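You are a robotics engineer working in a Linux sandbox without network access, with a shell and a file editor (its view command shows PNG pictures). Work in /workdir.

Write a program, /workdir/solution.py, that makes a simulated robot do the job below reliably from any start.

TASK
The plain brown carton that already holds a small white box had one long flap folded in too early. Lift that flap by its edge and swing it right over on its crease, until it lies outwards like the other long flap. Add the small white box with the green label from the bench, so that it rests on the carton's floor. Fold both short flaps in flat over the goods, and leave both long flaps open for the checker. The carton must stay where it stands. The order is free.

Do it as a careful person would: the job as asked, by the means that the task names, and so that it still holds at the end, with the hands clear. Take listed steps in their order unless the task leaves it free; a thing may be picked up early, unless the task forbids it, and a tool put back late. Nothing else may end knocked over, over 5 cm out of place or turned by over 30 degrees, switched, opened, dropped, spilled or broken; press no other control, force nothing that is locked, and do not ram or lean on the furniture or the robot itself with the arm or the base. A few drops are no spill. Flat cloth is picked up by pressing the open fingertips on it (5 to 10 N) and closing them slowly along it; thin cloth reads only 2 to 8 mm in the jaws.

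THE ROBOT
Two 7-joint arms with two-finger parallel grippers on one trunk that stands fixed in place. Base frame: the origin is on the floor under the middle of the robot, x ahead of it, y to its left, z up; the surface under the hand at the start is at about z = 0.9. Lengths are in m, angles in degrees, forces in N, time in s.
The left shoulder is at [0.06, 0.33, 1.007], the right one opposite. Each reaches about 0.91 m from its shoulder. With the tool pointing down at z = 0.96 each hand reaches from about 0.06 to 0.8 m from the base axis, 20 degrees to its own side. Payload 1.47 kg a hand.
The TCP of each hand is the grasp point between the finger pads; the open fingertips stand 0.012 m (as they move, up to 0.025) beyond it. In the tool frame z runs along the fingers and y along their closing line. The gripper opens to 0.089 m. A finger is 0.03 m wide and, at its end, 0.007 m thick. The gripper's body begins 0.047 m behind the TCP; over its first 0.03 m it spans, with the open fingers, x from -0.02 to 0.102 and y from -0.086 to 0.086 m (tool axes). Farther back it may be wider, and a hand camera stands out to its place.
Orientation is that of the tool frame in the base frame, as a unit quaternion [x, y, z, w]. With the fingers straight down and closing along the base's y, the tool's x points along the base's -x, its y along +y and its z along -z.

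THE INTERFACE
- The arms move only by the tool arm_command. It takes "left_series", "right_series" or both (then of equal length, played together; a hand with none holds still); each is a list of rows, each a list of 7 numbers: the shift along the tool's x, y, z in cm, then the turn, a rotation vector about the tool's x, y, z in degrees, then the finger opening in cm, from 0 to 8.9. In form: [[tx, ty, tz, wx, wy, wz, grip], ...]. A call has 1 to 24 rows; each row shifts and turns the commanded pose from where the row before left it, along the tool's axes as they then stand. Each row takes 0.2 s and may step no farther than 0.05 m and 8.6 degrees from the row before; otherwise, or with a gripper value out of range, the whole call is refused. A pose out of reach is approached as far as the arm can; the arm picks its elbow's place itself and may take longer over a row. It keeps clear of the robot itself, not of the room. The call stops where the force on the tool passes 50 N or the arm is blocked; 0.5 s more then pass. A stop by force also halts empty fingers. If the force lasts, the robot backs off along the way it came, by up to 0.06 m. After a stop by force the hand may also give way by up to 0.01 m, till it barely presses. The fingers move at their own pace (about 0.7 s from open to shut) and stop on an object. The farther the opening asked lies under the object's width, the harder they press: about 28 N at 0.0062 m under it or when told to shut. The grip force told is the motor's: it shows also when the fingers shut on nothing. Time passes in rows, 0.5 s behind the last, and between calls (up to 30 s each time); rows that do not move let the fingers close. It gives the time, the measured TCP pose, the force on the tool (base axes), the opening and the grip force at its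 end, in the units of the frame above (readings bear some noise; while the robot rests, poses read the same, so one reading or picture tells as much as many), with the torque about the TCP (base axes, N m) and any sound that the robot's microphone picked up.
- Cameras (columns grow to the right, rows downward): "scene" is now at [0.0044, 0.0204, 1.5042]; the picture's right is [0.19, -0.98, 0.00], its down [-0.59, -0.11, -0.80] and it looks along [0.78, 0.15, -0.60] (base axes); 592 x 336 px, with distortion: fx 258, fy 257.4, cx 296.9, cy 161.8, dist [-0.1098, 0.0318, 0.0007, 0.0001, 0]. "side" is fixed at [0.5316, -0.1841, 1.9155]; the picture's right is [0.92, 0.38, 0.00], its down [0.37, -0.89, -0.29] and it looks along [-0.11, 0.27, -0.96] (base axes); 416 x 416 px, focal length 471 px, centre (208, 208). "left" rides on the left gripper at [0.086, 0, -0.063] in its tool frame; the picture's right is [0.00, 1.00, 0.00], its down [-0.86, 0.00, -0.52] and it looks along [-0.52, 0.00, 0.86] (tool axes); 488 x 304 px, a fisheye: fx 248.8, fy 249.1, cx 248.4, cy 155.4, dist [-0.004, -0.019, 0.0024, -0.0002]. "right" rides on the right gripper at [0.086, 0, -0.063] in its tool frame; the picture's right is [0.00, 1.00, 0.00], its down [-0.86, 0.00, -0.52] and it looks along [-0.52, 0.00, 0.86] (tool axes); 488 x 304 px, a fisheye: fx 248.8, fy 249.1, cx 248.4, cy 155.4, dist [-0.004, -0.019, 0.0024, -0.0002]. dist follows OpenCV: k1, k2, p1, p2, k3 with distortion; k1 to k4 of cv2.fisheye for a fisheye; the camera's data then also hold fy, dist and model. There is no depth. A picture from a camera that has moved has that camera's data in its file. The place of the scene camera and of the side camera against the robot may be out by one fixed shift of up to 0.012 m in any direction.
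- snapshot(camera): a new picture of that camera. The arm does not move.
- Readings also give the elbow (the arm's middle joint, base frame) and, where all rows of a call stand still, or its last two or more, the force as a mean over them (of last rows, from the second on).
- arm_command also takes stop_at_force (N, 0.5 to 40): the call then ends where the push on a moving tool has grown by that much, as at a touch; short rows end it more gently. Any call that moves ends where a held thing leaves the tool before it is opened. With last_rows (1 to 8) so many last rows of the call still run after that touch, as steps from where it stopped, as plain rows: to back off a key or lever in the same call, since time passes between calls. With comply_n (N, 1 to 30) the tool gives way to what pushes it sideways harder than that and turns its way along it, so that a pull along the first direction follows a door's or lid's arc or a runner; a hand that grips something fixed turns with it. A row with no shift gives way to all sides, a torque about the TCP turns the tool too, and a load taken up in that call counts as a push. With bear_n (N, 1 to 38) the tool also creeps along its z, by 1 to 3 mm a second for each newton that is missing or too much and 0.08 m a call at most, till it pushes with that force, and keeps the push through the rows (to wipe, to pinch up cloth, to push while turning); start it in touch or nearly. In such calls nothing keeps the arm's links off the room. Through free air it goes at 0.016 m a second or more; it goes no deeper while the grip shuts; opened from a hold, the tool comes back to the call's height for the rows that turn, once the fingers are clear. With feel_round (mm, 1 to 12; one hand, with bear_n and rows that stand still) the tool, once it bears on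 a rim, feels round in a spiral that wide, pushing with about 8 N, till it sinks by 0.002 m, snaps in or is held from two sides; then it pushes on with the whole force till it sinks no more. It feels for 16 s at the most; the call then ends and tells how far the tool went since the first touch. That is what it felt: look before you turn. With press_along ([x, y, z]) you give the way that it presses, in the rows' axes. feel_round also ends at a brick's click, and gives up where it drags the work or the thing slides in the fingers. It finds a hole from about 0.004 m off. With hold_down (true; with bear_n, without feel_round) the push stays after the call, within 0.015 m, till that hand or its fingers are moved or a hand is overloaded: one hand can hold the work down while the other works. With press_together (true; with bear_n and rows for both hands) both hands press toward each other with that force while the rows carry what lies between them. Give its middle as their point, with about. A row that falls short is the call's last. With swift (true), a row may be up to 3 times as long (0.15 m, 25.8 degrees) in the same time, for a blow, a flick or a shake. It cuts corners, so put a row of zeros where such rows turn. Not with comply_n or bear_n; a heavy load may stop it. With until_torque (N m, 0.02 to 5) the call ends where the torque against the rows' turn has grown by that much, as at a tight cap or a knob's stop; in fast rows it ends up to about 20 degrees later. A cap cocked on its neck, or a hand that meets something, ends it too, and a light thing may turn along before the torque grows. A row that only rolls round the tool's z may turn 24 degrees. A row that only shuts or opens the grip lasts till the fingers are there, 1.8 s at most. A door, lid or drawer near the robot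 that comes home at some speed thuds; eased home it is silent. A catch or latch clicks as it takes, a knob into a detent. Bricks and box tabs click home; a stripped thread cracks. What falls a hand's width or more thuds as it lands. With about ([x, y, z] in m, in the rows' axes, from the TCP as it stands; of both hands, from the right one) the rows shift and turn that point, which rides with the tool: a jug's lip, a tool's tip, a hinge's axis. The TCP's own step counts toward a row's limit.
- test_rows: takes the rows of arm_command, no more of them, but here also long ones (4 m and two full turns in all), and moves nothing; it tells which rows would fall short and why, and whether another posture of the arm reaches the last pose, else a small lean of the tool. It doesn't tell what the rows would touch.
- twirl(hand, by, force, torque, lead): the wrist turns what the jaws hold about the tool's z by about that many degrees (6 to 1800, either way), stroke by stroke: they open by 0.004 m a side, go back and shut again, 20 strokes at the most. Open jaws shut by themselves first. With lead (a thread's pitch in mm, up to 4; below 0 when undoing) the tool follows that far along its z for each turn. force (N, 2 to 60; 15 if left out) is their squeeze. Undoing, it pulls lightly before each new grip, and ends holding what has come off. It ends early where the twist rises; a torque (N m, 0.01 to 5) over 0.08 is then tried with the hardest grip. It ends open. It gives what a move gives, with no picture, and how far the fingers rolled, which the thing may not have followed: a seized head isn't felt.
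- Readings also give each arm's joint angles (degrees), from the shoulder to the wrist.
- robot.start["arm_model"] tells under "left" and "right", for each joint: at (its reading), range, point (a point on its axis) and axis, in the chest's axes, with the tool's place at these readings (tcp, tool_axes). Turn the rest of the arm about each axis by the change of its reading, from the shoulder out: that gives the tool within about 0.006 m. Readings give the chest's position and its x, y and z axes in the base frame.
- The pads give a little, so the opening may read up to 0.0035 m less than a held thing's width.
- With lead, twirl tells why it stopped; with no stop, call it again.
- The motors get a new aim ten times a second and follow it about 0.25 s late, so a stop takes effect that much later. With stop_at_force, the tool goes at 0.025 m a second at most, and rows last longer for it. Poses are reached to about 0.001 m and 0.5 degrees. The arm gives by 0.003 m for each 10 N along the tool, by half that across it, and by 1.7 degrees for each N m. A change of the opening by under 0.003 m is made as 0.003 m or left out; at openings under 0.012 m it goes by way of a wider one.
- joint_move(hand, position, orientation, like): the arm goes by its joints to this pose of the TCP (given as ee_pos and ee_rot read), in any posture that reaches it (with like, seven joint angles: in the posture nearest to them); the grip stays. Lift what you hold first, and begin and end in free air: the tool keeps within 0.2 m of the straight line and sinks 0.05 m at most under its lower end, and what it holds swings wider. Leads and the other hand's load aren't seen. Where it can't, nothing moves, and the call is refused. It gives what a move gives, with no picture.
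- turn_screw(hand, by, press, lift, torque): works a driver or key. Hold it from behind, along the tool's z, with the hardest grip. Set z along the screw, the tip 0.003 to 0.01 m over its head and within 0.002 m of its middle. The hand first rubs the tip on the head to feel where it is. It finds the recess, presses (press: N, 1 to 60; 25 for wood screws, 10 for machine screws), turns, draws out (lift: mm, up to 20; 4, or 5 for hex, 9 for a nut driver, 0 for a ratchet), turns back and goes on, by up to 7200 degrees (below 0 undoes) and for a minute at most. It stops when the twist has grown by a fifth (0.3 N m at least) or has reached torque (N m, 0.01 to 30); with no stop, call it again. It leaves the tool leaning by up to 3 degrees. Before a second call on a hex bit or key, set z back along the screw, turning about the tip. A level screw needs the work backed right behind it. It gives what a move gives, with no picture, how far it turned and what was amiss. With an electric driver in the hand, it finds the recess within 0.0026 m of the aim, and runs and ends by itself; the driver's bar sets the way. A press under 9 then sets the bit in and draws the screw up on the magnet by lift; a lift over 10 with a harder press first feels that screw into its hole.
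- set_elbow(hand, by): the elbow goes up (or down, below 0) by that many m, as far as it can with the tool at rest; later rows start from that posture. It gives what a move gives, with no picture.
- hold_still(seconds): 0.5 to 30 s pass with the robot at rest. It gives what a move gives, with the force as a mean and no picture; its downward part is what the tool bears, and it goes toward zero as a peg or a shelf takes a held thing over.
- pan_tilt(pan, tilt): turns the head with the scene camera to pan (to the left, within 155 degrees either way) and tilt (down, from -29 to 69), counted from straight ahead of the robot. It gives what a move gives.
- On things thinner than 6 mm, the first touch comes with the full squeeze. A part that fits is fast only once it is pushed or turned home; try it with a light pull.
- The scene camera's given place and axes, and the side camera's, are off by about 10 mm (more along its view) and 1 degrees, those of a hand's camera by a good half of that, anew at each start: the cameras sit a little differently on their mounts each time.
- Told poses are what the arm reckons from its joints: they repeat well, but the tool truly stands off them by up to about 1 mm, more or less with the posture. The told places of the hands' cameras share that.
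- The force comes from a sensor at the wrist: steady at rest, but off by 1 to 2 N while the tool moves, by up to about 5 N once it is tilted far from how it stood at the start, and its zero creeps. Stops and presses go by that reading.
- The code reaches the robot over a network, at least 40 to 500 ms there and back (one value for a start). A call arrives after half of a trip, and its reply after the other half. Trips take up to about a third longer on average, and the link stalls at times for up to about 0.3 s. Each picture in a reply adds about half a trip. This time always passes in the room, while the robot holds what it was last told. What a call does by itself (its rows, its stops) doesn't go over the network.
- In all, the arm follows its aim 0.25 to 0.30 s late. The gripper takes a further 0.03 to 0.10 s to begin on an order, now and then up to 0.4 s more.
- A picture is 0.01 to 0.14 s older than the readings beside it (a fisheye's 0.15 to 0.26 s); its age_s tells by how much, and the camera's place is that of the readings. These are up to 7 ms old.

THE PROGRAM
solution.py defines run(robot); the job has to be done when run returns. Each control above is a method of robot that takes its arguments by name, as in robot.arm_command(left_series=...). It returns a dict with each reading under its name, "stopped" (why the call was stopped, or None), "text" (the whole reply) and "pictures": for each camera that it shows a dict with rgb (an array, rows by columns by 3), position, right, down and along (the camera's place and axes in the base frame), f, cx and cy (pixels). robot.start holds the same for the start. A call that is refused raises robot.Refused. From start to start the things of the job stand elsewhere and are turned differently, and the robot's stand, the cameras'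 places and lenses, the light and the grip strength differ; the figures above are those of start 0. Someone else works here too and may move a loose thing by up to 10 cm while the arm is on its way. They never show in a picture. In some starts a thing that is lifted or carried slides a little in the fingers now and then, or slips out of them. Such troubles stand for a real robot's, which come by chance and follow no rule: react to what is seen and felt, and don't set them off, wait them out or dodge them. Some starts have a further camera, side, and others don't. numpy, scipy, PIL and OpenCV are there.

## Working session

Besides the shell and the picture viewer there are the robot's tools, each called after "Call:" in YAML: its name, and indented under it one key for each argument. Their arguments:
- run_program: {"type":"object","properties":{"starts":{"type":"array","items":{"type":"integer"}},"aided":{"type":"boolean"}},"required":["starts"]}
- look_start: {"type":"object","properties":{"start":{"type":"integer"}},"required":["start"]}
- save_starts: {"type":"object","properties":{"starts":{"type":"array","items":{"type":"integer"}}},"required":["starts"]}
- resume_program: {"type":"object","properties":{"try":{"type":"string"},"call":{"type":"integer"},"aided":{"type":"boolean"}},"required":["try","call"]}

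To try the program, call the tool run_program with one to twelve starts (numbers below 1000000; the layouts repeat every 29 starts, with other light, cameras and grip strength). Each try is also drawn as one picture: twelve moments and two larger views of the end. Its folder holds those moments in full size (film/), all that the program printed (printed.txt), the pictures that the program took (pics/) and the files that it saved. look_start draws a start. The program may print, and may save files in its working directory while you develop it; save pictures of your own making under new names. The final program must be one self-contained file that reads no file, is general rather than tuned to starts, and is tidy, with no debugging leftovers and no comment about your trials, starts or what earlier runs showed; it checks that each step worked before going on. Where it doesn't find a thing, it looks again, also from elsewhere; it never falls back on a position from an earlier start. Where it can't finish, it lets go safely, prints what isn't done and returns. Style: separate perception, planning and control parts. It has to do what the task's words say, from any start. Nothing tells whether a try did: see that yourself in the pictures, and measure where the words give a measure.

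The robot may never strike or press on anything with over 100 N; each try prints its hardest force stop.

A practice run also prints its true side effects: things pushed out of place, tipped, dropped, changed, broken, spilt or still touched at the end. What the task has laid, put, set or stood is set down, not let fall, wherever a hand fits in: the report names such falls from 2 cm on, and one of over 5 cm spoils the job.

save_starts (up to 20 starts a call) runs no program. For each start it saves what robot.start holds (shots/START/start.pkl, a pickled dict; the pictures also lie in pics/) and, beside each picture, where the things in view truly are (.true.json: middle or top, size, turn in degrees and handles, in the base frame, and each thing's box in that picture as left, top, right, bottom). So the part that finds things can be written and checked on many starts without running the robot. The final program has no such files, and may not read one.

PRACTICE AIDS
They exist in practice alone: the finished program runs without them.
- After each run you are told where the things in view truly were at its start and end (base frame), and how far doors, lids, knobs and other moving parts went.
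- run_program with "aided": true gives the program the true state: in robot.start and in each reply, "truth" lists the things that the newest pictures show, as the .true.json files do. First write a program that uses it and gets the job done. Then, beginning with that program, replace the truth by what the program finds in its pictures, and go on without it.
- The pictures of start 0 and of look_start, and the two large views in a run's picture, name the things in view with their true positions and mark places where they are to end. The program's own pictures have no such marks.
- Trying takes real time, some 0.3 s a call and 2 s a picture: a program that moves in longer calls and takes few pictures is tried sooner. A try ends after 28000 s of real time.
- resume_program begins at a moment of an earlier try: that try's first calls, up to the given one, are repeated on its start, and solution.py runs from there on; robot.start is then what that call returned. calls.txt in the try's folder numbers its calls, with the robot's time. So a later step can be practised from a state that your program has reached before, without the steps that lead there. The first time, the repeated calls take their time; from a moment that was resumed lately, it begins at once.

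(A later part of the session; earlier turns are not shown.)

Call:
run_program:
  starts: [146,147,149,151,153,156,157,158,159,160,161,162]
  aided: false

```text
start 146: the program ran to its end; ended at 331 s after 164 calls; force stops 0; side effects: none; picture: runs/025_start146/film.png
truly, at the start (base frame, m): order box long back flap middle [0.626, -0.13, 1.023], turned to 21.6 degrees (shut 0.0, open 190.0); box of cable clips middle [0.335, 0.129, 0.925], turned -85.0 degrees; order box inside top [0.58, -0.13, 0.904], turned -90.0 degrees; order box short left flap middle [0.58, 0.011, 1.036], turned to 125.0 degrees (shut 0.0, open 190.0); order box short right flap middle [0.58, -0.271, 1.036], turned to 125.0 degrees (shut 0.0, open 190.0); order box long front flap middle [0.457, -0.13, 1.007], turned to 180.5 degrees (shut 0.0, open 190.0); order box middle [0.58, -0.13, 0.953], turned -90.0 degrees; staple gun magazine slider middle [0.579, 0.284, 0.916], slid to 0.0 (shut 0.0, open 0.09); staple gun lever middle [0.598, 0.406, 1.032], turned to -0.0 degrees (shut 0.0, open 22.0); box of wood screws middle [0.58, -0.19, 0.934], turned -90.0 degrees; stretch film dispenser middle [0.719, 0.213, 0.936], turned -52.0 degrees; staple gun middle [0.595, 0.386, 0.961], turned -99.0 degrees
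truly, at the end (base frame, m): order box long back flap middle [0.703, -0.13, 1.008], turned to 180.4 degrees (shut 0.0, open 190.0); box of cable clips middle [0.58, -0.077, 0.929], turned 60.0 degrees; order box inside top [0.58, -0.13, 0.904], turned -90.0 degrees; order box short left flap middle [0.58, -0.052, 1.004], turned to 0.9 degrees (shut 0.0, open 190.0); order box short right flap middle [0.58, -0.208, 1.004], turned to 1.3 degrees (shut 0.0, open 190.0); order box long front flap middle [0.457, -0.13, 1.007], turned to 181.0 degrees (shut 0.0, open 190.0); staple gun lever middle [0.598, 0.406, 1.032], turned to -0.0 degrees (shut 0.0, open 22.0); box of wood screws middle [0.58, -0.19, 0.934], turned -90.0 degrees; staple gun magazine slider middle [0.579, 0.284, 0.916], slid to 0.0 (shut 0.0, open 0.09); staple gun middle [0.595, 0.386, 0.961], turned -99.0 degrees; order box middle [0.58, -0.13, 0.953], turned -90.0 degrees
truly, parts that move: order box long back flap turns from 0 (shut) to 190 (open) degrees: 21.6 at the start, 21.6 to 180.4 on the way, 180.4 at the end; order box short left flap turns from 0 (shut) to 190 (open) degrees: 125 at the start, 0.9 to 125.1 on the way, 0.9 at the end; order box short right flap turns from 0 (shut) to 190 (open) degrees: 125 at the start, 1.3 to 125.1 on the way, 1.3 at the end; order box long front flap turns from 0 (shut) to 190 (open) degrees: 180.5 at the start, 180.5 to 181 on the way, 181 at the end; staple gun magazine slider slides from 0 (shut) to 90 (open) mm: 0 at the start, 0 to 0 on the way, 0 at the end; staple gun lever turns from 0 (shut) to 22 (open) degrees: -0 at the start, -0 to -0 on the way, -0 at the end; tape gun tape roll turns from 0 (shut) to 360 (open) degrees: 0.1 at the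 start, 0.1 to 0.1 on the way, 0.1 at the end; cable reel first socket flap turns from 0 (shut) to 95 (open) degrees: 0 at the start, 0 to 0 on the way, 0 at the end
Done.

start 147: the program ran to its end; ended at 280 s after 146 calls; force stops 0; side effects: none; picture: runs/025_start147/film.png
truly, at the start (base frame, m): order box long back flap middle [0.626, -0.13, 1.023], turned to 21.6 degrees (shut 0.0, open 190.0); box of cable clips middle [0.489, 0.336, 0.925], turned 24.0 degrees; order box inside top [0.58, -0.13, 0.904], turned -90.0 degrees; order box short left flap middle [0.58, 0.011, 1.036], turned to 125.0 degrees (shut 0.0, open 190.0); order box short right flap middle [0.58, -0.271, 1.036], turned to 125.0 degrees (shut 0.0, open 190.0); order box long front flap middle [0.457, -0.13, 1.007], turned to 180.5 degrees (shut 0.0, open 190.0); staple gun magazine slider middle [0.579, 0.284, 0.916], slid to 0.0 (shut 0.0, open 0.09); staple gun lever middle [0.598, 0.406, 1.032], turned to -0.0 degrees (shut 0.0, open 22.0); order box middle [0.58, -0.13, 0.953], turned -90.0 degrees; box of wood screws middle [0.58, -0.19, 0.934], turned -90.0 degrees; stretch film dispenser middle [0.719, 0.213, 0.936], turned -52.0 degrees; staple gun middle [0.595, 0.386, 0.961], turned -99.0 degrees
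truly, at the end (base frame, m): order box long back flap middle [0.703, -0.13, 1.007], turned to 181.5 degrees (shut 0.0, open 190.0); box of cable clips middle [0.586, -0.079, 0.929], turned 30.0 degrees; order box inside top [0.58, -0.13, 0.904], turned -90.0 degrees; order box short left flap middle [0.58, -0.052, 1.004], turned to 1.3 degrees (shut 0.0, open 190.0); order box short right flap middle [0.58, -0.208, 1.003], turned to 0.7 degrees (shut 0.0, open 190.0); order box long front flap middle [0.457, -0.13, 1.007], turned to 180.9 degrees (shut 0.0, open 190.0); staple gun lever middle [0.598, 0.406, 1.032], turned to -0.0 degrees (shut 0.0, open 22.0); box of wood screws middle [0.58, -0.19, 0.934], turned -90.0 degrees; staple gun magazine slider middle [0.579, 0.284, 0.916], slid to 0.0 (shut 0.0, open 0.09); staple gun middle [0.595, 0.386, 0.961], turned -99.0 degrees; order box middle [0.58, -0.13, 0.953], turned -90.0 degrees
truly, parts that move: order box long back flap turns from 0 (shut) to 190 (open) degrees: 21.6 at the start, 21.6 to 181.5 on the way, 181.5 at the end; order box short left flap turns from 0 (shut) to 190 (open) degrees: 125 at the start, 1.3 to 125.1 on the way, 1.3 at the end; order box short right flap turns from 0 (shut) to 190 (open) degrees: 125 at the start, 0.7 to 125.1 on the way, 0.7 at the end; order box long front flap turns from 0 (shut) to 190 (open) degrees: 180.5 at the start, 180.5 to 180.9 on the way, 180.9 at the end; staple gun magazine slider slides from 0 (shut) to 90 (open) mm: 0 at the start, 0 to 0 on the way, 0 at the end; staple gun lever turns from 0 (shut) to 22 (open) degrees: -0 at the start, -0 to -0 on the way, -0 at the end; tape gun tape roll turns from 0 (shut) to 360 (open) degrees: 0.1 at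 the start, 0.1 to 0.1 on the way, 0.1 at the end; cable reel first socket flap turns from 0 (shut) to 95 (open) degrees: 0 at the start, 0 to 0 on the way, 0 at the end
Done.

start 149: the program ran to its end; ended at 600 s after 308 calls; force stops 0; side effects: none; picture: runs/025_start149/film.png
truly, at the start (base frame, m): order box long back flap middle [0.576, -0.18, 1.023], turned to 21.6 degrees (shut 0.0, open 190.0); box of cable clips middle [0.411, 0.278, 0.925], turned -47.0 degrees; order box inside top [0.53, -0.18, 0.904], turned -90.0 degrees; order box short left flap middle [0.53, -0.039, 1.036], turned to 125.0 degrees (shut 0.0, open 190.0); order box short right flap middle [0.53, -0.321, 1.036], turned to 125.0 degrees (shut 0.0, open 190.0); order box long front flap middle [0.407, -0.18, 1.007], turned to 180.5 degrees (shut 0.0, open 190.0); order box middle [0.53, -0.18, 0.953], turned -90.0 degrees; stretch film dispenser middle [0.669, 0.163, 0.936], turned -52.0 degrees; staple gun magazine slider middle [0.529, 0.234, 0.916], slid to 0.0 (shut 0.0, open 0.09); staple gun lever middle [0.548, 0.356, 1.032], turned to -0.0 degrees (shut 0.0, open 22.0); box of wood screws middle [0.53, -0.24, 0.934], turned -90.0 degrees; staple gun middle [0.545, 0.336, 0.961], turned -99.0 degrees; stretch film dispenser film roll middle [0.729, 0.21, 0.936], turned to -0.0 degrees (shut 0.0, open 360.0)
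truly, at the end (base frame, m): order box long back flap middle [0.653, -0.18, 1.007], turned to 181.0 degrees (shut 0.0, open 190.0); box of cable clips middle [0.528, -0.126, 0.929], turned -60.0 degrees; order box inside top [0.53, -0.18, 0.904], turned -90.0 degrees; order box short left flap middle [0.53, -0.102, 1.004], turned to 1.3 degrees (shut 0.0, open 190.0); order box short right flap middle [0.53, -0.258, 1.004], turned to 1.3 degrees (shut 0.0, open 190.0); order box long front flap middle [0.407, -0.18, 1.007], turned to 181.0 degrees (shut 0.0, open 190.0); staple gun lever middle [0.548, 0.356, 1.032], turned to -0.0 degrees (shut 0.0, open 22.0); staple gun middle [0.545, 0.336, 0.961], turned -99.0 degrees; box of wood screws middle [0.53, -0.24, 0.934], turned -90.0 degrees; order box middle [0.53, -0.18, 0.953], turned -90.0 degrees; staple gun magazine slider middle [0.529, 0.234, 0.916], slid to 0.0 (shut 0.0, open 0.09); cable reel first socket flap middle [0.605, 0.603, 1.096], turned to 0.0 degrees (shut 0.0, open 95.0); stretch film dispenser middle [0.669, 0.163, 0.936], turned -52.0 degrees
truly, parts that move: order box long back flap turns from 0 (shut) to 190 (open) degrees: 21.6 at the start, 21.6 to 181 on the way, 181 at the end; order box short left flap turns from 0 (shut) to 190 (open) degrees: 125 at the start, 1.3 to 125.1 on the way, 1.3 at the end; order box short right flap turns from 0 (shut) to 190 (open) degrees: 125 at the start, 1.3 to 125.1 on the way, 1.3 at the end; order box long front flap turns from 0 (shut) to 190 (open) degrees: 180.5 at the start, 180.5 to 181 on the way, 181 at the end; staple gun magazine slider slides from 0 (shut) to 90 (open) mm: 0 at the start, 0 to 0 on the way, 0 at the end; staple gun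 lever turns from 0 (shut) to 22 (open) degrees: -0 at the start, -0 to -0 on the way, -0 at the end; stretch film dispenser film roll turns from 0 (shut) to 360 (open) degrees: -0 at the start, -0 to -0 on the way, -0 at the end; cable reel first socket flap turns from 0 (shut) to 95 (open) degrees: 0 at the start, 0 to 0 on the way, 0 at the end
Done.

start 151: the program ran to its end; ended at 285 s after 162 calls; force stops 0; side effects: none; picture: runs/025_start151/film.png
truly, at the start (base frame, m): order box long back flap middle [0.626, -0.13, 1.023], turned to 21.6 degrees (shut 0.0, open 190.0); box of cable clips middle [0.464, 0.347, 0.925], turned 159.0 degrees; order box inside top [0.58, -0.13, 0.904], turned -90.0 degrees; order box short left flap middle [0.58, 0.011, 1.036], turned to 125.0 degrees (shut 0.0, open 190.0); order box short right flap middle [0.58, -0.271, 1.036], turned to 125.0 degrees (shut 0.0, open 190.0); order box long front flap middle [0.457, -0.13, 1.007], turned to 180.5 degrees (shut 0.0, open 190.0); box of wood screws middle [0.58, -0.19, 0.934], turned -90.0 degrees; order box middle [0.58, -0.13, 0.953], turned -90.0 degrees
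truly, at the end (base frame, m): order box long back flap middle [0.703, -0.13, 1.009], turned to 179.0 degrees (shut 0.0, open 190.0); box of cable clips middle [0.575, -0.076, 0.929], turned -52.0 degrees; order box inside top [0.58, -0.13, 0.904], turned -90.0 degrees; order box short left flap middle [0.58, -0.052, 1.003], turned to 0.0 degrees (shut 0.0, open 190.0); order box short right flap middle [0.58, -0.208, 1.004], turned to 1.4 degrees (shut 0.0, open 190.0); order box long front flap middle [0.457, -0.13, 1.007], turned to 180.9 degrees (shut 0.0, open 190.0); staple gun lever middle [0.598, 0.406, 1.032], turned to -0.0 degrees (shut 0.0, open 22.0); box of wood screws middle [0.58, -0.19, 0.934], turned -90.0 degrees; staple gun magazine slider middle [0.579, 0.284, 0.916], slid to 0.0 (shut 0.0, open 0.09); staple gun middle [0.595, 0.386, 0.961], turned -99.0 degrees; order box middle [0.58, -0.13, 0.953], turned -90.0 degrees
truly, parts that move: order box long back flap turns from 0 (shut) to 190 (open) degrees: 21.6 at the start, 21.6 to 179 on the way, 179 at the end; order box short left flap turns from 0 (shut) to 190 (open) degrees: 125 at the start, 0 to 125.1 on the way, 0 at the end; order box short right flap turns from 0 (shut) to 190 (open) degrees: 125 at the start, 1.4 to 125.1 on the way, 1.4 at the end; order box long front flap turns from 0 (shut) to 190 (open) degrees: 180.5 at the start, 180.5 to 180.9 on the way, 180.9 at the end; staple gun lever turns from 0 (shut) to 22 (open) degrees: -0 at the start, -0 to -0 on the way, -0 at the end; staple gun magazine slider slides from 0 (shut) to 90 (open) mm: 0 at the start, 0 to 0 on the way, 0 at the end; tape gun tape roll turns from 0 (shut) to 360 (open) degrees: 0.1 at the start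, 0.1 to 0.1 on the way, 0.1 at the end; cable reel first socket flap turns from 0 (shut) to 95 (open) degrees: 0 at the start, 0 to 0 on the way, 0 at the end
Done.

start 153: the program ran to its end; ended at 259 s after 151 calls; force stops 0; side effects: none; picture: runs/025_start153/film.png
truly, at the start (base frame, m): order box long back flap middle [0.576, -0.13, 1.023], turned to 21.6 degrees (shut 0.0, open 190.0); box of cable clips middle [0.313, 0.431, 0.925], turned 129.0 degrees; order box inside top [0.53, -0.13, 0.904], turned -90.0 degrees; order box short left flap middle [0.53, 0.011, 1.036], turned to 125.0 degrees (shut 0.0, open 190.0); order box short right flap middle [0.53, -0.271, 1.036], turned to 125.0 degrees (shut 0.0, open 190.0); order box long front flap middle [0.407, -0.13, 1.007], turned to 180.5 degrees (shut 0.0, open 190.0); box of wood screws middle [0.53, -0.19, 0.934], turned -90.0 degrees; order box middle [0.53, -0.13, 0.953], turned -90.0 degrees
truly, at the end (base frame, m): order box long back flap middle [0.653, -0.13, 1.008], turned to 179.2 degrees (shut 0.0, open 190.0); box of cable clips middle [0.531, -0.075, 0.929], turned 60.0 degrees; order box short left flap middle [0.53, -0.052, 1.003], turned to 0.5 degrees (shut 0.0, open 190.0); order box short right flap middle [0.53, -0.208, 1.004], turned to 1.6 degrees (shut 0.0, open 190.0); order box long front flap middle [0.407, -0.13, 1.007], turned to 181.0 degrees (shut 0.0, open 190.0); staple gun lever middle [0.548, 0.406, 1.032], turned to -0.0 degrees (shut 0.0, open 22.0); box of wood screws middle [0.53, -0.19, 0.934], turned -90.0 degrees; staple gun middle [0.545, 0.386, 0.961], turned -99.0 degrees; staple gun magazine slider middle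 [0.529, 0.284, 0.916], slid to 0.0 (shut 0.0, open 0.09); order box middle [0.53, -0.13, 0.953], turned -90.0 degrees; stretch film dispenser middle [0.669, 0.213, 0.936], turned -52.0 degrees; tape gun middle [0.638, -0.436, 0.933], turned -112.0 degrees
truly, parts that move: order box long back flap turns from 0 (shut) to 190 (open) degrees: 21.6 at the start, 21.6 to 179.2 on the way, 179.2 at the end; order box short left flap turns from 0 (shut) to 190 (open) degrees: 125 at the start, 0.5 to 125.1 on the way, 0.5 at the end; order box short right flap turns from 0 (shut) to 190 (open) degrees: 125 at the start, 1.6 to 125.1 on the way, 1.6 at the end; order box long front flap turns from 0 (shut) to 190 (open) degrees: 180.5 at the start, 180.5 to 181 on the way, 181 at the end; staple gun lever turns from 0 (shut) to 22 (open) degrees: -0 at the start, -0 to -0 on the way, -0 at the end; staple gun magazine slider slides from 0 (shut) to 90 (open) mm: 0 at the start, 0 to 0 on the way, 0 at the end; tape gun tape roll turns from 0 (shut) to 360 (open) degrees: 0.1 at the start, 0.1 to 0.1 on the way, 0.1 at the end; tape gun pressure roller turns from 0 (shut) to 360 (open) degrees: -0 at the start, -0 to -0 on the way, -0 at the end
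Done.

start 156: the program ran to its end; ended at 360 s after 176 calls; force stops 0; side effects: none; picture: runs/025_start156/film.png
truly, at the start (base frame, m): order box long back flap middle [0.576, -0.08, 1.023], turned to 21.6 degrees (shut 0.0, open 190.0); box of cable clips middle [0.312, 0.27, 0.925], turned -5.0 degrees; order box inside top [0.53, -0.08, 0.904], turned -90.0 degrees; order box short left flap middle [0.53, 0.061, 1.036], turned to 125.0 degrees (shut 0.0, open 190.0); order box short right flap middle [0.53, -0.221, 1.036], turned to 125.0 degrees (shut 0.0, open 190.0); order box long front flap middle [0.407, -0.08, 1.007], turned to 180.5 degrees (shut 0.0, open 190.0); tape gun middle [0.638, -0.386, 0.933], turned -112.0 degrees; box of wood screws middle [0.53, -0.14, 0.934], turned -90.0 degrees; order box middle [0.53, -0.08, 0.953], turned -90.0 degrees; tape gun tape roll middle [0.498, -0.538, 0.928], turned to 0.1 degrees (shut 0.0, open 360.0); tape gun pressure roller middle [0.653, -0.454, 0.936], turned to -0.0 degrees (shut 0.0, open 360.0); tape gun middle [0.426, -0.599, 0.933], turned -86.0 degrees; staple gun magazine slider middle [0.529, 0.334, 0.916], slid to 0.0 (shut 0.0, open 0.09); stretch film dispenser middle [0.669, 0.263, 0.936], turned -52.0 degrees; tape gun tape roll middle [0.729, -0.363, 0.928], turned to 0.1 degrees (shut 0.0, open 360.0); staple gun lever middle [0.548, 0.456, 1.032], turned to -0.0 degrees (shut 0.0, open 22.0)
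truly, at the end (base frame, m): order box long back flap middle [0.653, -0.08, 1.008], turned to 180.2 degrees (shut 0.0, open 190.0); box of cable clips middle [0.528, -0.027, 0.929], turned -60.0 degrees; order box short left flap middle [0.53, -0.002, 1.003], turned to 0.1 degrees (shut 0.0, open 190.0); order box short right flap middle [0.53, -0.158, 1.003], turned to 0.1 degrees (shut 0.0, open 190.0); order box long front flap middle [0.407, -0.08, 1.007], turned to 181.0 degrees (shut 0.0, open 190.0); staple gun lever middle [0.548, 0.456, 1.032], turned to -0.0 degrees (shut 0.0, open 22.0); staple gun magazine slider middle [0.529, 0.334, 0.916], slid to 0.0 (shut 0.0, open 0.09); box of wood screws middle [0.53, -0.14, 0.934], turned -90.0 degrees; staple gun middle [0.545, 0.436, 0.961], turned -99.0 degrees; order box middle [0.53, -0.08, 0.953], turned -90.0 degrees; stretch film dispenser middle [0.669, 0.263, 0.936], turned -52.0 degrees; tape gun middle [0.638, -0.386, 0.933], turned -112.0 degrees
truly, parts that move: order box long back flap turns from 0 (shut) to 190 (open) degrees: 21.6 at the start, 21.6 to 180.2 on the way, 180.2 at the end; order box short left flap turns from 0 (shut) to 190 (open) degrees: 125 at the start, 0.1 to 125.1 on the way, 0.1 at the end; order box short right flap turns from 0 (shut) to 190 (open) degrees: 125 at the start, 0.1 to 125.1 on the way, 0.1 at the end; order box long front flap turns from 0 (shut) to 190 (open) degrees: 180.5 at the start, 180.5 to 181 on the way, 181 at the end; tape gun tape roll turns from 0 (shut) to 360 (open) degrees: 0.1 at the start, 0.1 to 0.1 on the way, 0.1 at the end; tape gun pressure roller turns from 0 (shut) to 360 (open) degrees: -0 at the start, -0 to -0 on the way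, -0 at the end; staple gun magazine slider slides from 0 (shut) to 90 (open) mm: 0 at the start, 0 to 0 on the way, 0 at the end; tape gun tape roll turns from 0 (shut) to 360 (open) degrees: 0.1 at the start, 0.1 to 0.1 on the way, 0.1 at the end
Trying again: the box was moved.
Done.

start 157: the program ran to its end; ended at 485 s after 280 calls; force stops 0; side effects: none; picture: runs/025_start157/film.png
truly, at the start (base frame, m): order box long back flap middle [0.576, -0.13, 1.023], turned to 21.6 degrees (shut 0.0, open 190.0); box of cable clips middle [0.292, 0.379, 0.925], turned 109.0 degrees; order box inside top [0.53, -0.13, 0.904], turned -90.0 degrees; order box short left flap middle [0.53, 0.011, 1.036], turned to 125.0 degrees (shut 0.0, open 190.0); order box short right flap middle [0.53, -0.271, 1.036], turned to 125.0 degrees (shut 0.0, open 190.0); order box long front flap middle [0.407, -0.13, 1.007], turned to 180.5 degrees (shut 0.0, open 190.0); box of wood screws middle [0.53, -0.19, 0.934], turned -90.0 degrees; order box middle [0.53, -0.13, 0.953], turned -90.0 degrees; tape gun tape roll middle [0.498, -0.588, 0.928], turned to 0.1 degrees (shut 0.0, open 360.0); tape gun middle [0.638, -0.436, 0.933], turned -112.0 degrees; tape gun middle [0.426, -0.649, 0.933], turned -86.0 degrees; staple gun magazine slider middle [0.529, 0.284, 0.916], slid to 0.0 (shut 0.0, open 0.09)
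truly, at the end (base frame, m): order box long back flap middle [0.653, -0.13, 1.008], turned to 180.0 degrees (shut 0.0, open 190.0); box of cable clips middle [0.524, -0.078, 0.929], turned -53.0 degrees; order box short left flap middle [0.53, -0.052, 1.003], turned to 0.1 degrees (shut 0.0, open 190.0); order box short right flap middle [0.53, -0.208, 1.004], turned to 1.3 degrees (shut 0.0, open 190.0); order box long front flap middle [0.407, -0.13, 1.007], turned to 180.9 degrees (shut 0.0, open 190.0); staple gun lever middle [0.548, 0.406, 1.032], turned to -0.0 degrees (shut 0.0, open 22.0); box of wood screws middle [0.53, -0.19, 0.934], turned -90.0 degrees; staple gun middle [0.545, 0.386, 0.961], turned -99.0 degrees; staple gun magazine slider middle [0.529, 0.284, 0.916], slid to 0.0 (shut 0.0, open 0.09); order box middle [0.53, -0.13, 0.953], turned -90.0 degrees; stretch film dispenser middle [0.669, 0.213, 0.936], turned -52.0 degrees; tape gun middle [0.638, -0.436, 0.933], turned -112.0 degrees
truly, parts that move: order box long back flap turns from 0 (shut) to 190 (open) degrees: 21.6 at the start, 21.6 to 180 on the way, 180 at the end; order box short left flap turns from 0 (shut) to 190 (open) degrees: 125 at the start, 0.1 to 125.1 on the way, 0.1 at the end; order box short right flap turns from 0 (shut) to 190 (open) degrees: 125 at the start, 1.3 to 125.1 on the way, 1.3 at the end; order box long front flap turns from 0 (shut) to 190 (open) degrees: 180.5 at the start, 180.5 to 180.9 on the way, 180.9 at the end; tape gun tape roll turns from 0 (shut) to 360 (open) degrees: 0.1 at the start, 0.1 to 0.1 on the way, 0.1 at the end; staple gun magazine slider slides from 0 (shut) to 90 (open) mm: 0 at the start, 0 to 0 on the way, 0 at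 the end; staple gun lever turns from 0 (shut) to 22 (open) degrees: -0 at the start, -0 to -0 on the way, -0 at the end; tape gun pressure roller turns from 0 (shut) to 360 (open) degrees: -0 at the start, -0 to -0 on the way, -0 at the end
Trying again: the box slipped out of the fingers.
Trying again: the box was moved.
Trying again: the box slipped out of the fingers.
Done.

start 158: the program ran to its end; ended at 280 s after 155 calls; force stops 0; side effects: none; picture: runs/025_start158/film.png
truly, at the start (base frame, m): order box long back flap middle [0.626, -0.13, 1.023], turned to 21.6 degrees (shut 0.0, open 190.0); box of cable clips middle [0.422, 0.098, 0.925], turned -56.0 degrees; order box inside top [0.58, -0.13, 0.904], turned -90.0 degrees; order box short left flap middle [0.58, 0.011, 1.036], turned to 125.0 degrees (shut 0.0, open 190.0); order box short right flap middle [0.58, -0.271, 1.036], turned to 125.0 degrees (shut 0.0, open 190.0); order box long front flap middle [0.457, -0.13, 1.007], turned to 180.5 degrees (shut 0.0, open 190.0); order box middle [0.58, -0.13, 0.953], turned -90.0 degrees; box of wood screws middle [0.58, -0.19, 0.934], turned -90.0 degrees; staple gun magazine slider middle [0.579, 0.284, 0.916], slid to 0.0 (shut 0.0, open 0.09); stretch film dispenser middle [0.719, 0.213, 0.936], turned -52.0 degrees; staple gun lever middle [0.598, 0.406, 1.032], turned to -0.0 degrees (shut 0.0, open 22.0)
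truly, at the end (base frame, m): order box long back flap middle [0.703, -0.13, 1.008], turned to 180.4 degrees (shut 0.0, open 190.0); box of cable clips middle [0.581, -0.078, 0.929], turned 60.0 degrees; order box inside top [0.58, -0.13, 0.904], turned -90.0 degrees; order box short left flap middle [0.58, -0.052, 1.004], turned to 1.4 degrees (shut 0.0, open 190.0); order box short right flap middle [0.58, -0.208, 1.004], turned to 1.1 degrees (shut 0.0, open 190.0); order box long front flap middle [0.457, -0.13, 1.007], turned to 181.0 degrees (shut 0.0, open 190.0); staple gun lever middle [0.598, 0.406, 1.032], turned to -0.0 degrees (shut 0.0, open 22.0); box of wood screws middle [0.58, -0.19, 0.934], turned -90.0 degrees; staple gun magazine slider middle [0.579, 0.284, 0.916], slid to 0.0 (shut 0.0, open 0.09); staple gun middle [0.595, 0.386, 0.961], turned -99.0 degrees; order box middle [0.58, -0.13, 0.953], turned -90.0 degrees
truly, parts that move: order box long back flap turns from 0 (shut) to 190 (open) degrees: 21.6 at the start, 21.6 to 180.4 on the way, 180.4 at the end; order box short left flap turns from 0 (shut) to 190 (open) degrees: 125 at the start, 1.4 to 125.1 on the way, 1.4 at the end; order box short right flap turns from 0 (shut) to 190 (open) degrees: 125 at the start, 1.1 to 125.1 on the way, 1.1 at the end; order box long front flap turns from 0 (shut) to 190 (open) degrees: 180.5 at the start, 180.5 to 181 on the way, 181 at the end; staple gun magazine slider slides from 0 (shut) to 90 (open) mm: 0 at the start, 0 to 0 on the way, 0 at the end; staple gun lever turns from 0 (shut) to 22 (open) degrees: -0 at the start, -0 to -0 on the way, -0 at the end; tape gun tape roll turns from 0 (shut) to 360 (open) degrees: 0.1 at the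 start, 0.1 to 0.1 on the way, 0.1 at the end; cable reel first socket flap turns from 0 (shut) to 95 (open) degrees: 0 at the start, 0 to 0 on the way, 0 at the end
Done.

start 159: the program ran to its end; ended at 294 s after 151 calls; force stops 0; side effects: none; picture: runs/025_start159/film.png
truly, at the start (base frame, m): order box long back flap middle [0.576, -0.08, 1.023], turned to 21.6 degrees (shut 0.0, open 190.0); box of cable clips middle [0.302, 0.391, 0.925], turned 41.0 degrees; order box inside top [0.53, -0.08, 0.904], turned -90.0 degrees; order box short left flap middle [0.53, 0.061, 1.036], turned to 125.0 degrees (shut 0.0, open 190.0); order box short right flap middle [0.53, -0.221, 1.036], turned to 125.0 degrees (shut 0.0, open 190.0); order box long front flap middle [0.407, -0.08, 1.007], turned to 180.5 degrees (shut 0.0, open 190.0); order box middle [0.53, -0.08, 0.953], turned -90.0 degrees; box of wood screws middle [0.53, -0.14, 0.934], turned -90.0 degrees; staple gun magazine slider middle [0.529, 0.334, 0.916], slid to 0.0 (shut 0.0, open 0.09); stretch film dispenser middle [0.669, 0.263, 0.936], turned -52.0 degrees; staple gun lever middle [0.548, 0.456, 1.032], turned to -0.0 degrees (shut 0.0, open 22.0)
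truly, at the end (base frame, m): order box long back flap middle [0.653, -0.08, 1.008], turned to 180.0 degrees (shut 0.0, open 190.0); box of cable clips middle [0.529, -0.027, 0.929], turned -60.0 degrees; order box short left flap middle [0.53, -0.002, 1.004], turned to 1.6 degrees (shut 0.0, open 190.0); order box short right flap middle [0.53, -0.158, 1.004], turned to 1.9 degrees (shut 0.0, open 190.0); order box long front flap middle [0.407, -0.08, 1.007], turned to 181.0 degrees (shut 0.0, open 190.0); staple gun lever middle [0.548, 0.456, 1.032], turned to -0.0 degrees (shut 0.0, open 22.0); staple gun magazine slider middle [0.529, 0.334, 0.916], slid to 0.0 (shut 0.0, open 0.09); box of wood screws middle [0.53, -0.14, 0.934], turned -90.0 degrees; staple gun middle [0.545, 0.436, 0.961], turned -99.0 degrees; order box middle [0.53, -0.08, 0.953], turned -90.0 degrees; stretch film dispenser middle [0.669, 0.263, 0.936], turned -52.0 degrees; tape gun middle [0.638, -0.386, 0.933], turned -112.0 degrees
truly, parts that move: order box long back flap turns from 0 (shut) to 190 (open) degrees: 21.6 at the start, 21.6 to 180 on the way, 180 at the end; order box short left flap turns from 0 (shut) to 190 (open) degrees: 125 at the start, 1.6 to 125.1 on the way, 1.6 at the end; order box short right flap turns from 0 (shut) to 190 (open) degrees: 125 at the start, 1.9 to 125.1 on the way, 1.9 at the end; order box long front flap turns from 0 (shut) to 190 (open) degrees: 180.5 at the start, 180.5 to 181 on the way, 181 at the end; staple gun magazine slider slides from 0 (shut) to 90 (open) mm: 0 at the start, 0 to 0 on the way, 0 at the end; staple gun lever turns from 0 (shut) to 22 (open) degrees: -0 at the start, -0 to -0 on the way, -0 at the end; tape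 gun tape roll turns from 0 (shut) to 360 (open) degrees: 0.1 at the start, 0.1 to 0.1 on the way, 0.1 at the end; tape gun pressure roller turns from 0 (shut) to 360 (open) degrees: -0 at the start, -0 to -0 on the way, -0 at the end
Done.

start 160: the program ran to its end; ended at 292 s after 150 calls; force stops 0; side effects: none; picture: runs/025_start160/film.png
truly, at the start (base frame, m): order box long back flap middle [0.626, -0.18, 1.023], turned to 21.6 degrees (shut 0.0, open 190.0); box of cable clips middle [0.377, 0.073, 0.925], turned 156.0 degrees; order box inside top [0.58, -0.18, 0.904], turned -90.0 degrees; order box short left flap middle [0.58, -0.039, 1.036], turned to 125.0 degrees (shut 0.0, open 190.0); order box short right flap middle [0.58, -0.321, 1.036], turned to 125.0 degrees (shut 0.0, open 190.0); order box long front flap middle [0.457, -0.18, 1.007], turned to 180.5 degrees (shut 0.0, open 190.0); stretch film dispenser middle [0.719, 0.163, 0.936], turned -52.0 degrees; order box middle [0.58, -0.18, 0.953], turned -90.0 degrees; staple gun magazine slider middle [0.579, 0.234, 0.916], slid to 0.0 (shut 0.0, open 0.09); staple gun lever middle [0.598, 0.356, 1.032], turned to -0.0 degrees (shut 0.0, open 22.0); box of wood screws middle [0.58, -0.24, 0.934], turned -90.0 degrees; stretch film dispenser film roll middle [0.779, 0.21, 0.936], turned to -0.0 degrees (shut 0.0, open 360.0); staple gun middle [0.595, 0.336, 0.961], turned -99.0 degrees
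truly, at the end (base frame, m): order box long back flap middle [0.703, -0.18, 1.009], turned to 179.0 degrees (shut 0.0, open 190.0); box of cable clips middle [0.58, -0.126, 0.929], turned 60.0 degrees; order box inside top [0.58, -0.18, 0.904], turned -90.0 degrees; order box short left flap middle [0.58, -0.102, 1.003], turned to 0.3 degrees (shut 0.0, open 190.0); order box short right flap middle [0.58, -0.258, 1.004], turned to 1.3 degrees (shut 0.0, open 190.0); order box long front flap middle [0.457, -0.18, 1.007], turned to 181.0 degrees (shut 0.0, open 190.0); staple gun lever middle [0.598, 0.356, 1.032], turned to -0.0 degrees (shut 0.0, open 22.0); box of wood screws middle [0.58, -0.24, 0.934], turned -90.0 degrees; staple gun middle [0.595, 0.336, 0.961], turned -99.0 degrees; order box middle [0.58, -0.18, 0.953], turned -90.0 degrees; staple gun magazine slider middle [0.579, 0.234, 0.916], slid to 0.0 (shut 0.0, open 0.09)
truly, parts that move: order box long back flap turns from 0 (shut) to 190 (open) degrees: 21.6 at the start, 21.6 to 179 on the way, 179 at the end; order box short left flap turns from 0 (shut) to 190 (open) degrees: 125 at the start, 0.3 to 125.1 on the way, 0.3 at the end; order box short right flap turns from 0 (shut) to 190 (open) degrees: 125 at the start, 1.3 to 125.1 on the way, 1.3 at the end; order box long front flap turns from 0 (shut) to 190 (open) degrees: 180.5 at the start, 180.5 to 181 on the way, 181 at the end; staple gun magazine slider slides from 0 (shut) to 90 (open) mm: 0 at the start, 0 to 0 on the way, 0 at the end; staple gun lever turns from 0 (shut) to 22 (open) degrees: -0 at the start, -0 to -0 on the way, -0 at the end; stretch film dispenser film roll turns from 0 (shut) to 360 (open) degrees: -0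 at the start, -0 to -0 on the way, -0 at the end; cable reel first socket flap turns from 0 (shut) to 95 (open) degrees: 0 at the start, 0 to 0 on the way, 0 at the end
Done.

start 161: the program ran to its end; ended at 335 s after 150 calls; force stops 0; side effects: none; picture: runs/025_start161/film.png
truly, at the start (base frame, m): order box long back flap middle [0.626, -0.13, 1.023], turned to 21.6 degrees (shut 0.0, open 190.0); box of cable clips middle [0.44, 0.138, 0.925], turned -25.0 degrees; order box inside top [0.58, -0.13, 0.904], turned -90.0 degrees; order box short left flap middle [0.58, 0.011, 1.036], turned to 125.0 degrees (shut 0.0, open 190.0); order box short right flap middle [0.58, -0.271, 1.036], turned to 125.0 degrees (shut 0.0, open 190.0); order box long front flap middle [0.457, -0.13, 1.007], turned to 180.5 degrees (shut 0.0, open 190.0); order box middle [0.58, -0.13, 0.953], turned -90.0 degrees; staple gun magazine slider middle [0.579, 0.284, 0.916], slid to 0.0 (shut 0.0, open 0.09); stretch film dispenser middle [0.719, 0.213, 0.936], turned -52.0 degrees; box of wood screws middle [0.58, -0.19, 0.934], turned -90.0 degrees; staple gun lever middle [0.598, 0.406, 1.032], turned to -0.0 degrees (shut 0.0, open 22.0)
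truly, at the end (base frame, m): order box long back flap middle [0.703, -0.13, 1.007], turned to 181.4 degrees (shut 0.0, open 190.0); box of cable clips middle [0.581, -0.079, 0.929], turned -120.0 degrees; order box short left flap middle [0.58, -0.052, 1.004], turned to 1.3 degrees (shut 0.0, open 190.0); order box short right flap middle [0.58, -0.208, 1.003], turned to -0.0 degrees (shut 0.0, open 190.0); order box long front flap middle [0.457, -0.13, 1.007], turned to 181.0 degrees (shut 0.0, open 190.0); staple gun lever middle [0.598, 0.406, 1.032], turned to -0.0 degrees (shut 0.0, open 22.0); box of wood screws middle [0.58, -0.19, 0.934], turned -90.0 degrees; staple gun magazine slider middle [0.579, 0.284, 0.916], slid to 0.0 (shut 0.0, open 0.09); staple gun middle [0.595, 0.386, 0.961], turned -99.0 degrees; order box middle [0.58, -0.13, 0.953], turned -90.0 degrees
truly, parts that move: order box long back flap turns from 0 (shut) to 190 (open) degrees: 21.6 at the start, 21.6 to 181.4 on the way, 181.4 at the end; order box short left flap turns from 0 (shut) to 190 (open) degrees: 125 at the start, 1.3 to 125.1 on the way, 1.3 at the end; order box short right flap turns from 0 (shut) to 190 (open) degrees: 125 at the start, -0 to 125.1 on the way, -0 at the end; order box long front flap turns from 0 (shut) to 190 (open) degrees: 180.5 at the start, 180.5 to 181 on the way, 181 at the end; staple gun magazine slider slides from 0 (shut) to 90 (open) mm: 0 at the start, 0 to 0 on the way, 0 at the end; staple gun lever turns from 0 (shut) to 22 (open) degrees: -0 at the start, -0 to -0 on the way, -0 at the end; tape gun tape roll turns from 0 (shut) to 360 (open) degrees: 0.1 at the start, 0.1 to 0.1 on the way, 0.1 at the end; cable reel first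 socket flap turns from 0 (shut) to 95 (open) degrees: 0 at the start, 0 to 0 on the way, 0 at the end
Done.

start 162: the program ran to its end; ended at 264 s after 151 calls; force stops 0; side effects: none; picture: runs/025_start162/film.png
truly, at the start (base frame, m): order box long back flap middle [0.576, -0.18, 1.023], turned to 21.6 degrees (shut 0.0, open 190.0); box of cable clips middle [0.436, 0.376, 0.925], turned 175.0 degrees; order box inside top [0.53, -0.18, 0.904], turned -90.0 degrees; order box short left flap middle [0.53, -0.039, 1.036], turned to 125.0 degrees (shut 0.0, open 190.0); order box short right flap middle [0.53, -0.321, 1.036], turned to 125.0 degrees (shut 0.0, open 190.0); order box long front flap middle [0.407, -0.18, 1.007], turned to 180.5 degrees (shut 0.0, open 190.0); box of wood screws middle [0.53, -0.24, 0.934], turned -90.0 degrees; order box middle [0.53, -0.18, 0.953], turned -90.0 degrees; staple gun lever middle [0.548, 0.356, 1.032], turned to -0.0 degrees (shut 0.0, open 22.0); staple gun magazine slider middle [0.529, 0.234, 0.916], slid to 0.0 (shut 0.0, open 0.09)
truly, at the end (base frame, m): order box long back flap middle [0.653, -0.18, 1.008], turned to 180.1 degrees (shut 0.0, open 190.0); box of cable clips middle [0.533, -0.127, 0.929], turned -151.0 degrees; order box inside top [0.53, -0.18, 0.904], turned -90.0 degrees; order box short left flap middle [0.53, -0.102, 1.004], turned to 1.9 degrees (shut 0.0, open 190.0); order box short right flap middle [0.53, -0.258, 1.003], turned to -0.0 degrees (shut 0.0, open 190.0); order box long front flap middle [0.407, -0.18, 1.007], turned to 181.0 degrees (shut 0.0, open 190.0); staple gun lever middle [0.548, 0.356, 1.032], turned to -0.0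 degrees (shut 0.0, open 22.0); staple gun middle [0.545, 0.336, 0.961], turned -99.0 degrees; box of wood screws middle [0.53, -0.24, 0.934], turned -90.0 degrees; order box middle [0.53, -0.18, 0.953], turned -90.0 degrees; staple gun magazine slider middle [0.529, 0.234, 0.916], slid to 0.0 (shut 0.0, open 0.09); cable reel first socket flap middle [0.604, 0.603, 1.096], turned to 0.0 degrees (shut 0.0, open 95.0); stretch film dispenser middle [0.669, 0.163, 0.936], turned -52.0 degrees
truly, parts that move: order box long back flap turns from 0 (shut) to 190 (open) degrees: 21.6 at the start, 21.6 to 180.1 on the way, 180.1 at the end; order box short left flap turns from 0 (shut) to 190 (open) degrees: 125 at the start, 1.9 to 125.1 on the way, 1.9 at the end; order box short right flap turns from 0 (shut) to 190 (open) degrees: 125 at the start, -0 to 125.1 on the way, -0 at the end; order box long front flap turns from 0 (shut) to 190 (open) degrees: 180.5 at the start, 180.5 to 181 on the way, 181 at the end; staple gun lever turns from 0 (shut) to 22 (open) degrees: -0 at the start, -0 to -0 on the way, -0 at the end; staple gun magazine slider slides from 0 (shut) to 90 (open) mm: 0 at the start, 0 to 0 on the way, 0 at the end; cable reel first socket flap turns from 0 (shut) to 95 (open) degrees: 0 at the start, 0 to 0 on the way, 0 at the end; tape gun tape roll turns from 0 (shut) to 360 (open) degrees: 0.1 at the start, 0.1 to 0.1 on the way, 0.1 at the end
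Done.
```

```bash
cd /workdir; cmp solution.py dev/final_v2.py && echo same; wc -l solution.py; ls runs | tail -20; ls runs/025_start149; cat runs/025_start149/printed.txt; wc -l runs/025_start149/calls.txt
```

```text
same
1602 solution.py
024_start145
024_start148
024_start150
024_start152
024_start154
024_start155
024_start163
024_start167
025_start146
025_start147
025_start149
025_start151
025_start153
025_start156
025_start157
025_start158
025_start159
025_start160
025_start161
025_start162
calls.txt
film
film.png
pics
printed.txt
solution.py
Done.
308 runs/025_start149/calls.txt
```

```bash
cd /workdir; cut -c1-140 runs/025_start149/calls.txt | head -320
```

```text
1 1.3 s arm_command
2 2.6 s arm_command
3 5.5 s arm_command
4 7.5 s arm_command
5 8.9 s pan_tilt
6 10.1 s hold_still
7 10.2 s snapshot
8 10.5 s snapshot
9 10.8 s snapshot
10 15.8 s arm_command
11 19.1 s arm_command
12 20.8 s arm_command
13 21.9 s hold_still
14 22.1 s snapshot
15 23.9 s arm_command
16 25.1 s hold_still
17 25.3 s snapshot
18 28.5 s arm_command
19 31.6 s arm_command
20 32.9 s arm_command
21 36.0 s arm_command
22 37.3 s arm_command
23 38.5 s hold_still
24 38.7 s snapshot
25 40.5 s arm_command
26 41.6 s hold_still
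27 41.8 s snapshot
28 45.1 s arm_command
29 47.4 s arm_command
30 50.7 s arm_command
31 53.8 s arm_command
32 56.9 s arm_command
33 58.2 s arm_command
34 60.6 s arm_command
35 61.9 s arm_command
36 64.6 s arm_command
37 65.8 s hold_still
38 65.9 s snapshot
39 67.8 s arm_command
40 68.9 s hold_still
41 69.1 s snapshot
42 72.4 s arm_command
43 75.1 s arm_command
44 78.1 s arm_command
45 80.4 s joint_move
46 81.6 s pan_tilt
47 82.8 s hold_still
48 83.0 s snapshot
49 83.2 s snapshot
50 83.5 s snapshot
51 95.8 s arm_command
52 98.9 s arm_command
53 101.8 s arm_command
54 103.0 s hold_still
55 103.1 s snapshot
56 105.1 s arm_command
57 106.3 s hold_still
58 106.5 s snapshot
59 121.3 s arm_command
60 122.5 s hold_still
61 122.7 s snapshot
62 127.2 s arm_command
63 128.3 s hold_still
64 128.5 s snapshot
65 132.0 s arm_command
66 133.1 s hold_still
67 133.3 s snapshot
68 134.8 s arm_command
69 135.9 s arm_command
70 137.1 s hold_still
71 137.3 s snapshot
72 140.1 s arm_command
73 141.2 s hold_still
74 141.4 s snapshot
75 143.1 s arm_command
76 144.3 s hold_still
77 144.4 s snapshot
78 146.2 s arm_command
79 147.3 s hold_still
80 147.5 s snapshot
81 148.6 s arm_command
82 149.8 s hold_still
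83 150.0 s snapshot
84 152.5 s arm_command
85 153.7 s hold_still
86 153.9 s snapshot
87 155.6 s arm_command
88 156.7 s hold_still
89 156.9 s snapshot
90 159.0 s arm_command
91 160.1 s hold_still
92 160.3 s snapshot
93 166.0 s arm_command
94 168.1 s arm_command
95 171.6 s arm_command
96 172.7 s hold_still
97 172.9 s snapshot
98 174.2 s arm_command
99 176.9 s arm_command
100 180.3 s arm_command
101 183.4 s arm_command
102 186.5 s arm_command
103 187.6 s arm_command
104 190.8 s arm_command
105 192.7 s arm_command
106 193.8 s hold_still
107 194.0 s snapshot
108 195.8 s arm_command
109 197.0 s hold_still
110 197.1 s snapshot
111 209.7 s arm_command
112 211.0 s arm_command
113 214.1 s arm_command
114 215.3 s hold_still
115 215.5 s snapshot
116 217.3 s arm_command
117 218.8 s set_elbow
118 220.0 s hold_still
119 220.2 s snapshot
120 227.7 s arm_command
121 229.0 s arm_command
122 230.2 s hold_still
123 230.3 s snapshot
124 232.1 s arm_command
125 233.3 s hold_still
126 233.5 s snapshot
127 240.6 s arm_command
128 243.1 s arm_command
129 246.3 s arm_command
130 247.7 s arm_command
131 248.9 s hold_still
132 249.1 s snapshot
133 251.1 s arm_command
134 252.3 s hold_still
135 252.4 s snapshot
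136 258.4 s arm_command
137 261.5 s arm_command
138 264.8 s arm_command
139 265.9 s arm_command
140 267.4 s pan_tilt
141 268.6 s hold_still
142 268.8 s snapshot
143 269.0 s snapshot
144 269.3 s snapshot
145 274.9 s arm_command
146 278.1 s arm_command
147 281.0 s arm_command
148 282.1 s hold_still
149 282.3 s snapshot
150 285.0 s arm_command
151 286.1 s hold_still
152 286.3 s snapshot
153 293.7 s arm_command
154 296.8 s arm_command
155 299.5 s set_elbow
156 300.4 s arm_command
157 301.9 s set_elbow
158 303.1 s hold_still
159 303.3 s snapshot
160 305.1 s arm_command
161 306.1 s set_elbow
162 307.3 s hold_still
163 307.6 s snapshot
164 314.6 s arm_command
165 315.6 s set_elbow
166 316.7 s hold_still
167 316.9 s snapshot
168 318.7 s arm_command
169 319.7 s set_elbow
170 320.9 s hold_still
171 321.0 s snapshot
172 328.7 s arm_command
173 331.3 s set_elbow
174 334.4 s arm_command
175 336.4 s set_elbow
176 338.8 s arm_command
177 341.7 s arm_command
178 343.6 s pan_tilt
179 344.8 s hold_still
180 344.9 s snapshot
181 345.2 s snapshot
182 345.4 s snapshot
183 350.6 s arm_command
184 353.7 s arm_command
185 356.6 s arm_command
186 357.8 s hold_still
187 358.0 s snapshot
188 360.1 s arm_command
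189 361.2 s hold_still
190 361.4 s snapshot
191 367.9 s arm_command
192 370.5 s arm_command
193 373.6 s arm_command
194 374.9 s arm_command
195 376.1 s hold_still
196 376.2 s snapshot
197 378.3 s arm_command
198 379.5 s hold_still
199 379.6 s snapshot
200 386.8 s arm_command
201 388.1 s arm_command
202 391.2 s arm_command
203 393.4 s set_elbow
204 394.9 s arm_command
205 396.4 s set_elbow
206 397.6 s hold_still
207 397.8 s snapshot
208 399.6 s arm_command
209 401.3 s set_elbow
210 402.4 s hold_still
211 402.6 s snapshot
212 412.0 s arm_command
213 413.9 s set_elbow
214 415.1 s hold_still
215 415.3 s snapshot
216 417.1 s arm_command
217 418.9 s set_elbow
218 420.0 s hold_still
219 420.2 s snapshot
220 426.9 s arm_command
221 428.1 s hold_still
222 428.3 s snapshot
223 430.1 s arm_command
224 431.2 s hold_still
225 431.4 s snapshot
226 438.7 s arm_command
227 440.0 s arm_command
228 443.2 s arm_command
229 444.9 s arm_command
230 446.9 s set_elbow
231 448.0 s hold_still
232 448.2 s snapshot
233 450.0 s arm_command
234 451.2 s hold_still
235 451.4 s snapshot
236 458.4 s arm_command
237 459.6 s hold_still
238 459.7 s snapshot
239 461.5 s arm_command
240 462.7 s hold_still
241 462.9 s snapshot
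242 469.7 s arm_command
243 470.8 s arm_command
244 473.9 s arm_command
245 475.3 s arm_command
246 476.4 s hold_still
247 476.6 s snapshot
248 478.4 s arm_command
249 479.6 s hold_still
250 479.8 s snapshot
251 485.4 s arm_command
252 486.5 s hold_still
253 486.7 s snapshot
254 488.5 s arm_command
255 489.7 s hold_still
256 489.9 s snapshot
257 497.5 s arm_command
258 499.2 s arm_command
259 502.4 s arm_command
260 504.5 s arm_command
261 505.6 s hold_still
262 505.8 s snapshot
263 507.6 s arm_command
264 508.8 s hold_still
265 509.0 s snapshot
266 511.7 s arm_command
267 512.9 s hold_still
268 513.0 s snapshot
269 514.8 s arm_command
270 516.0 s hold_still
271 516.2 s snapshot
272 526.3 s arm_command
273 527.5 s arm_command
274 529.0 s arm_command
275 532.1 s arm_command
276 534.8 s arm_command
277 538.1 s arm_command
278 541.2 s arm_command
279 543.7 s arm_command
280 545.9 s arm_command
281 547.2 s arm_command
282 550.5 s arm_command
283 553.6 s arm_command
284 554.7 s arm_command
285 557.9 s arm_command
286 559.3 s set_elbow
287 562.6 s arm_command
288 565.7 s arm_command
289 568.4 s arm_command
290 570.7 s arm_command
291 572.0 s arm_command
292 574.9 s arm_command
293 576.8 s set_elbow
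294 580.6 s joint_move
295 581.8 s hold_still
296 582.0 s snapshot
297 583.8 s arm_command
298 585.0 s hold_still
299 585.1 s snapshot
300 588.3 s arm_command
301 591.0 s arm_command
302 594.0 s arm_command
303 596.5 s joint_move
304 598.1 s pan_tilt
305 599.2 s hold_still
306 599.4 s snapshot
307 599.7 s snapshot
308 599.9 s snapshot
```

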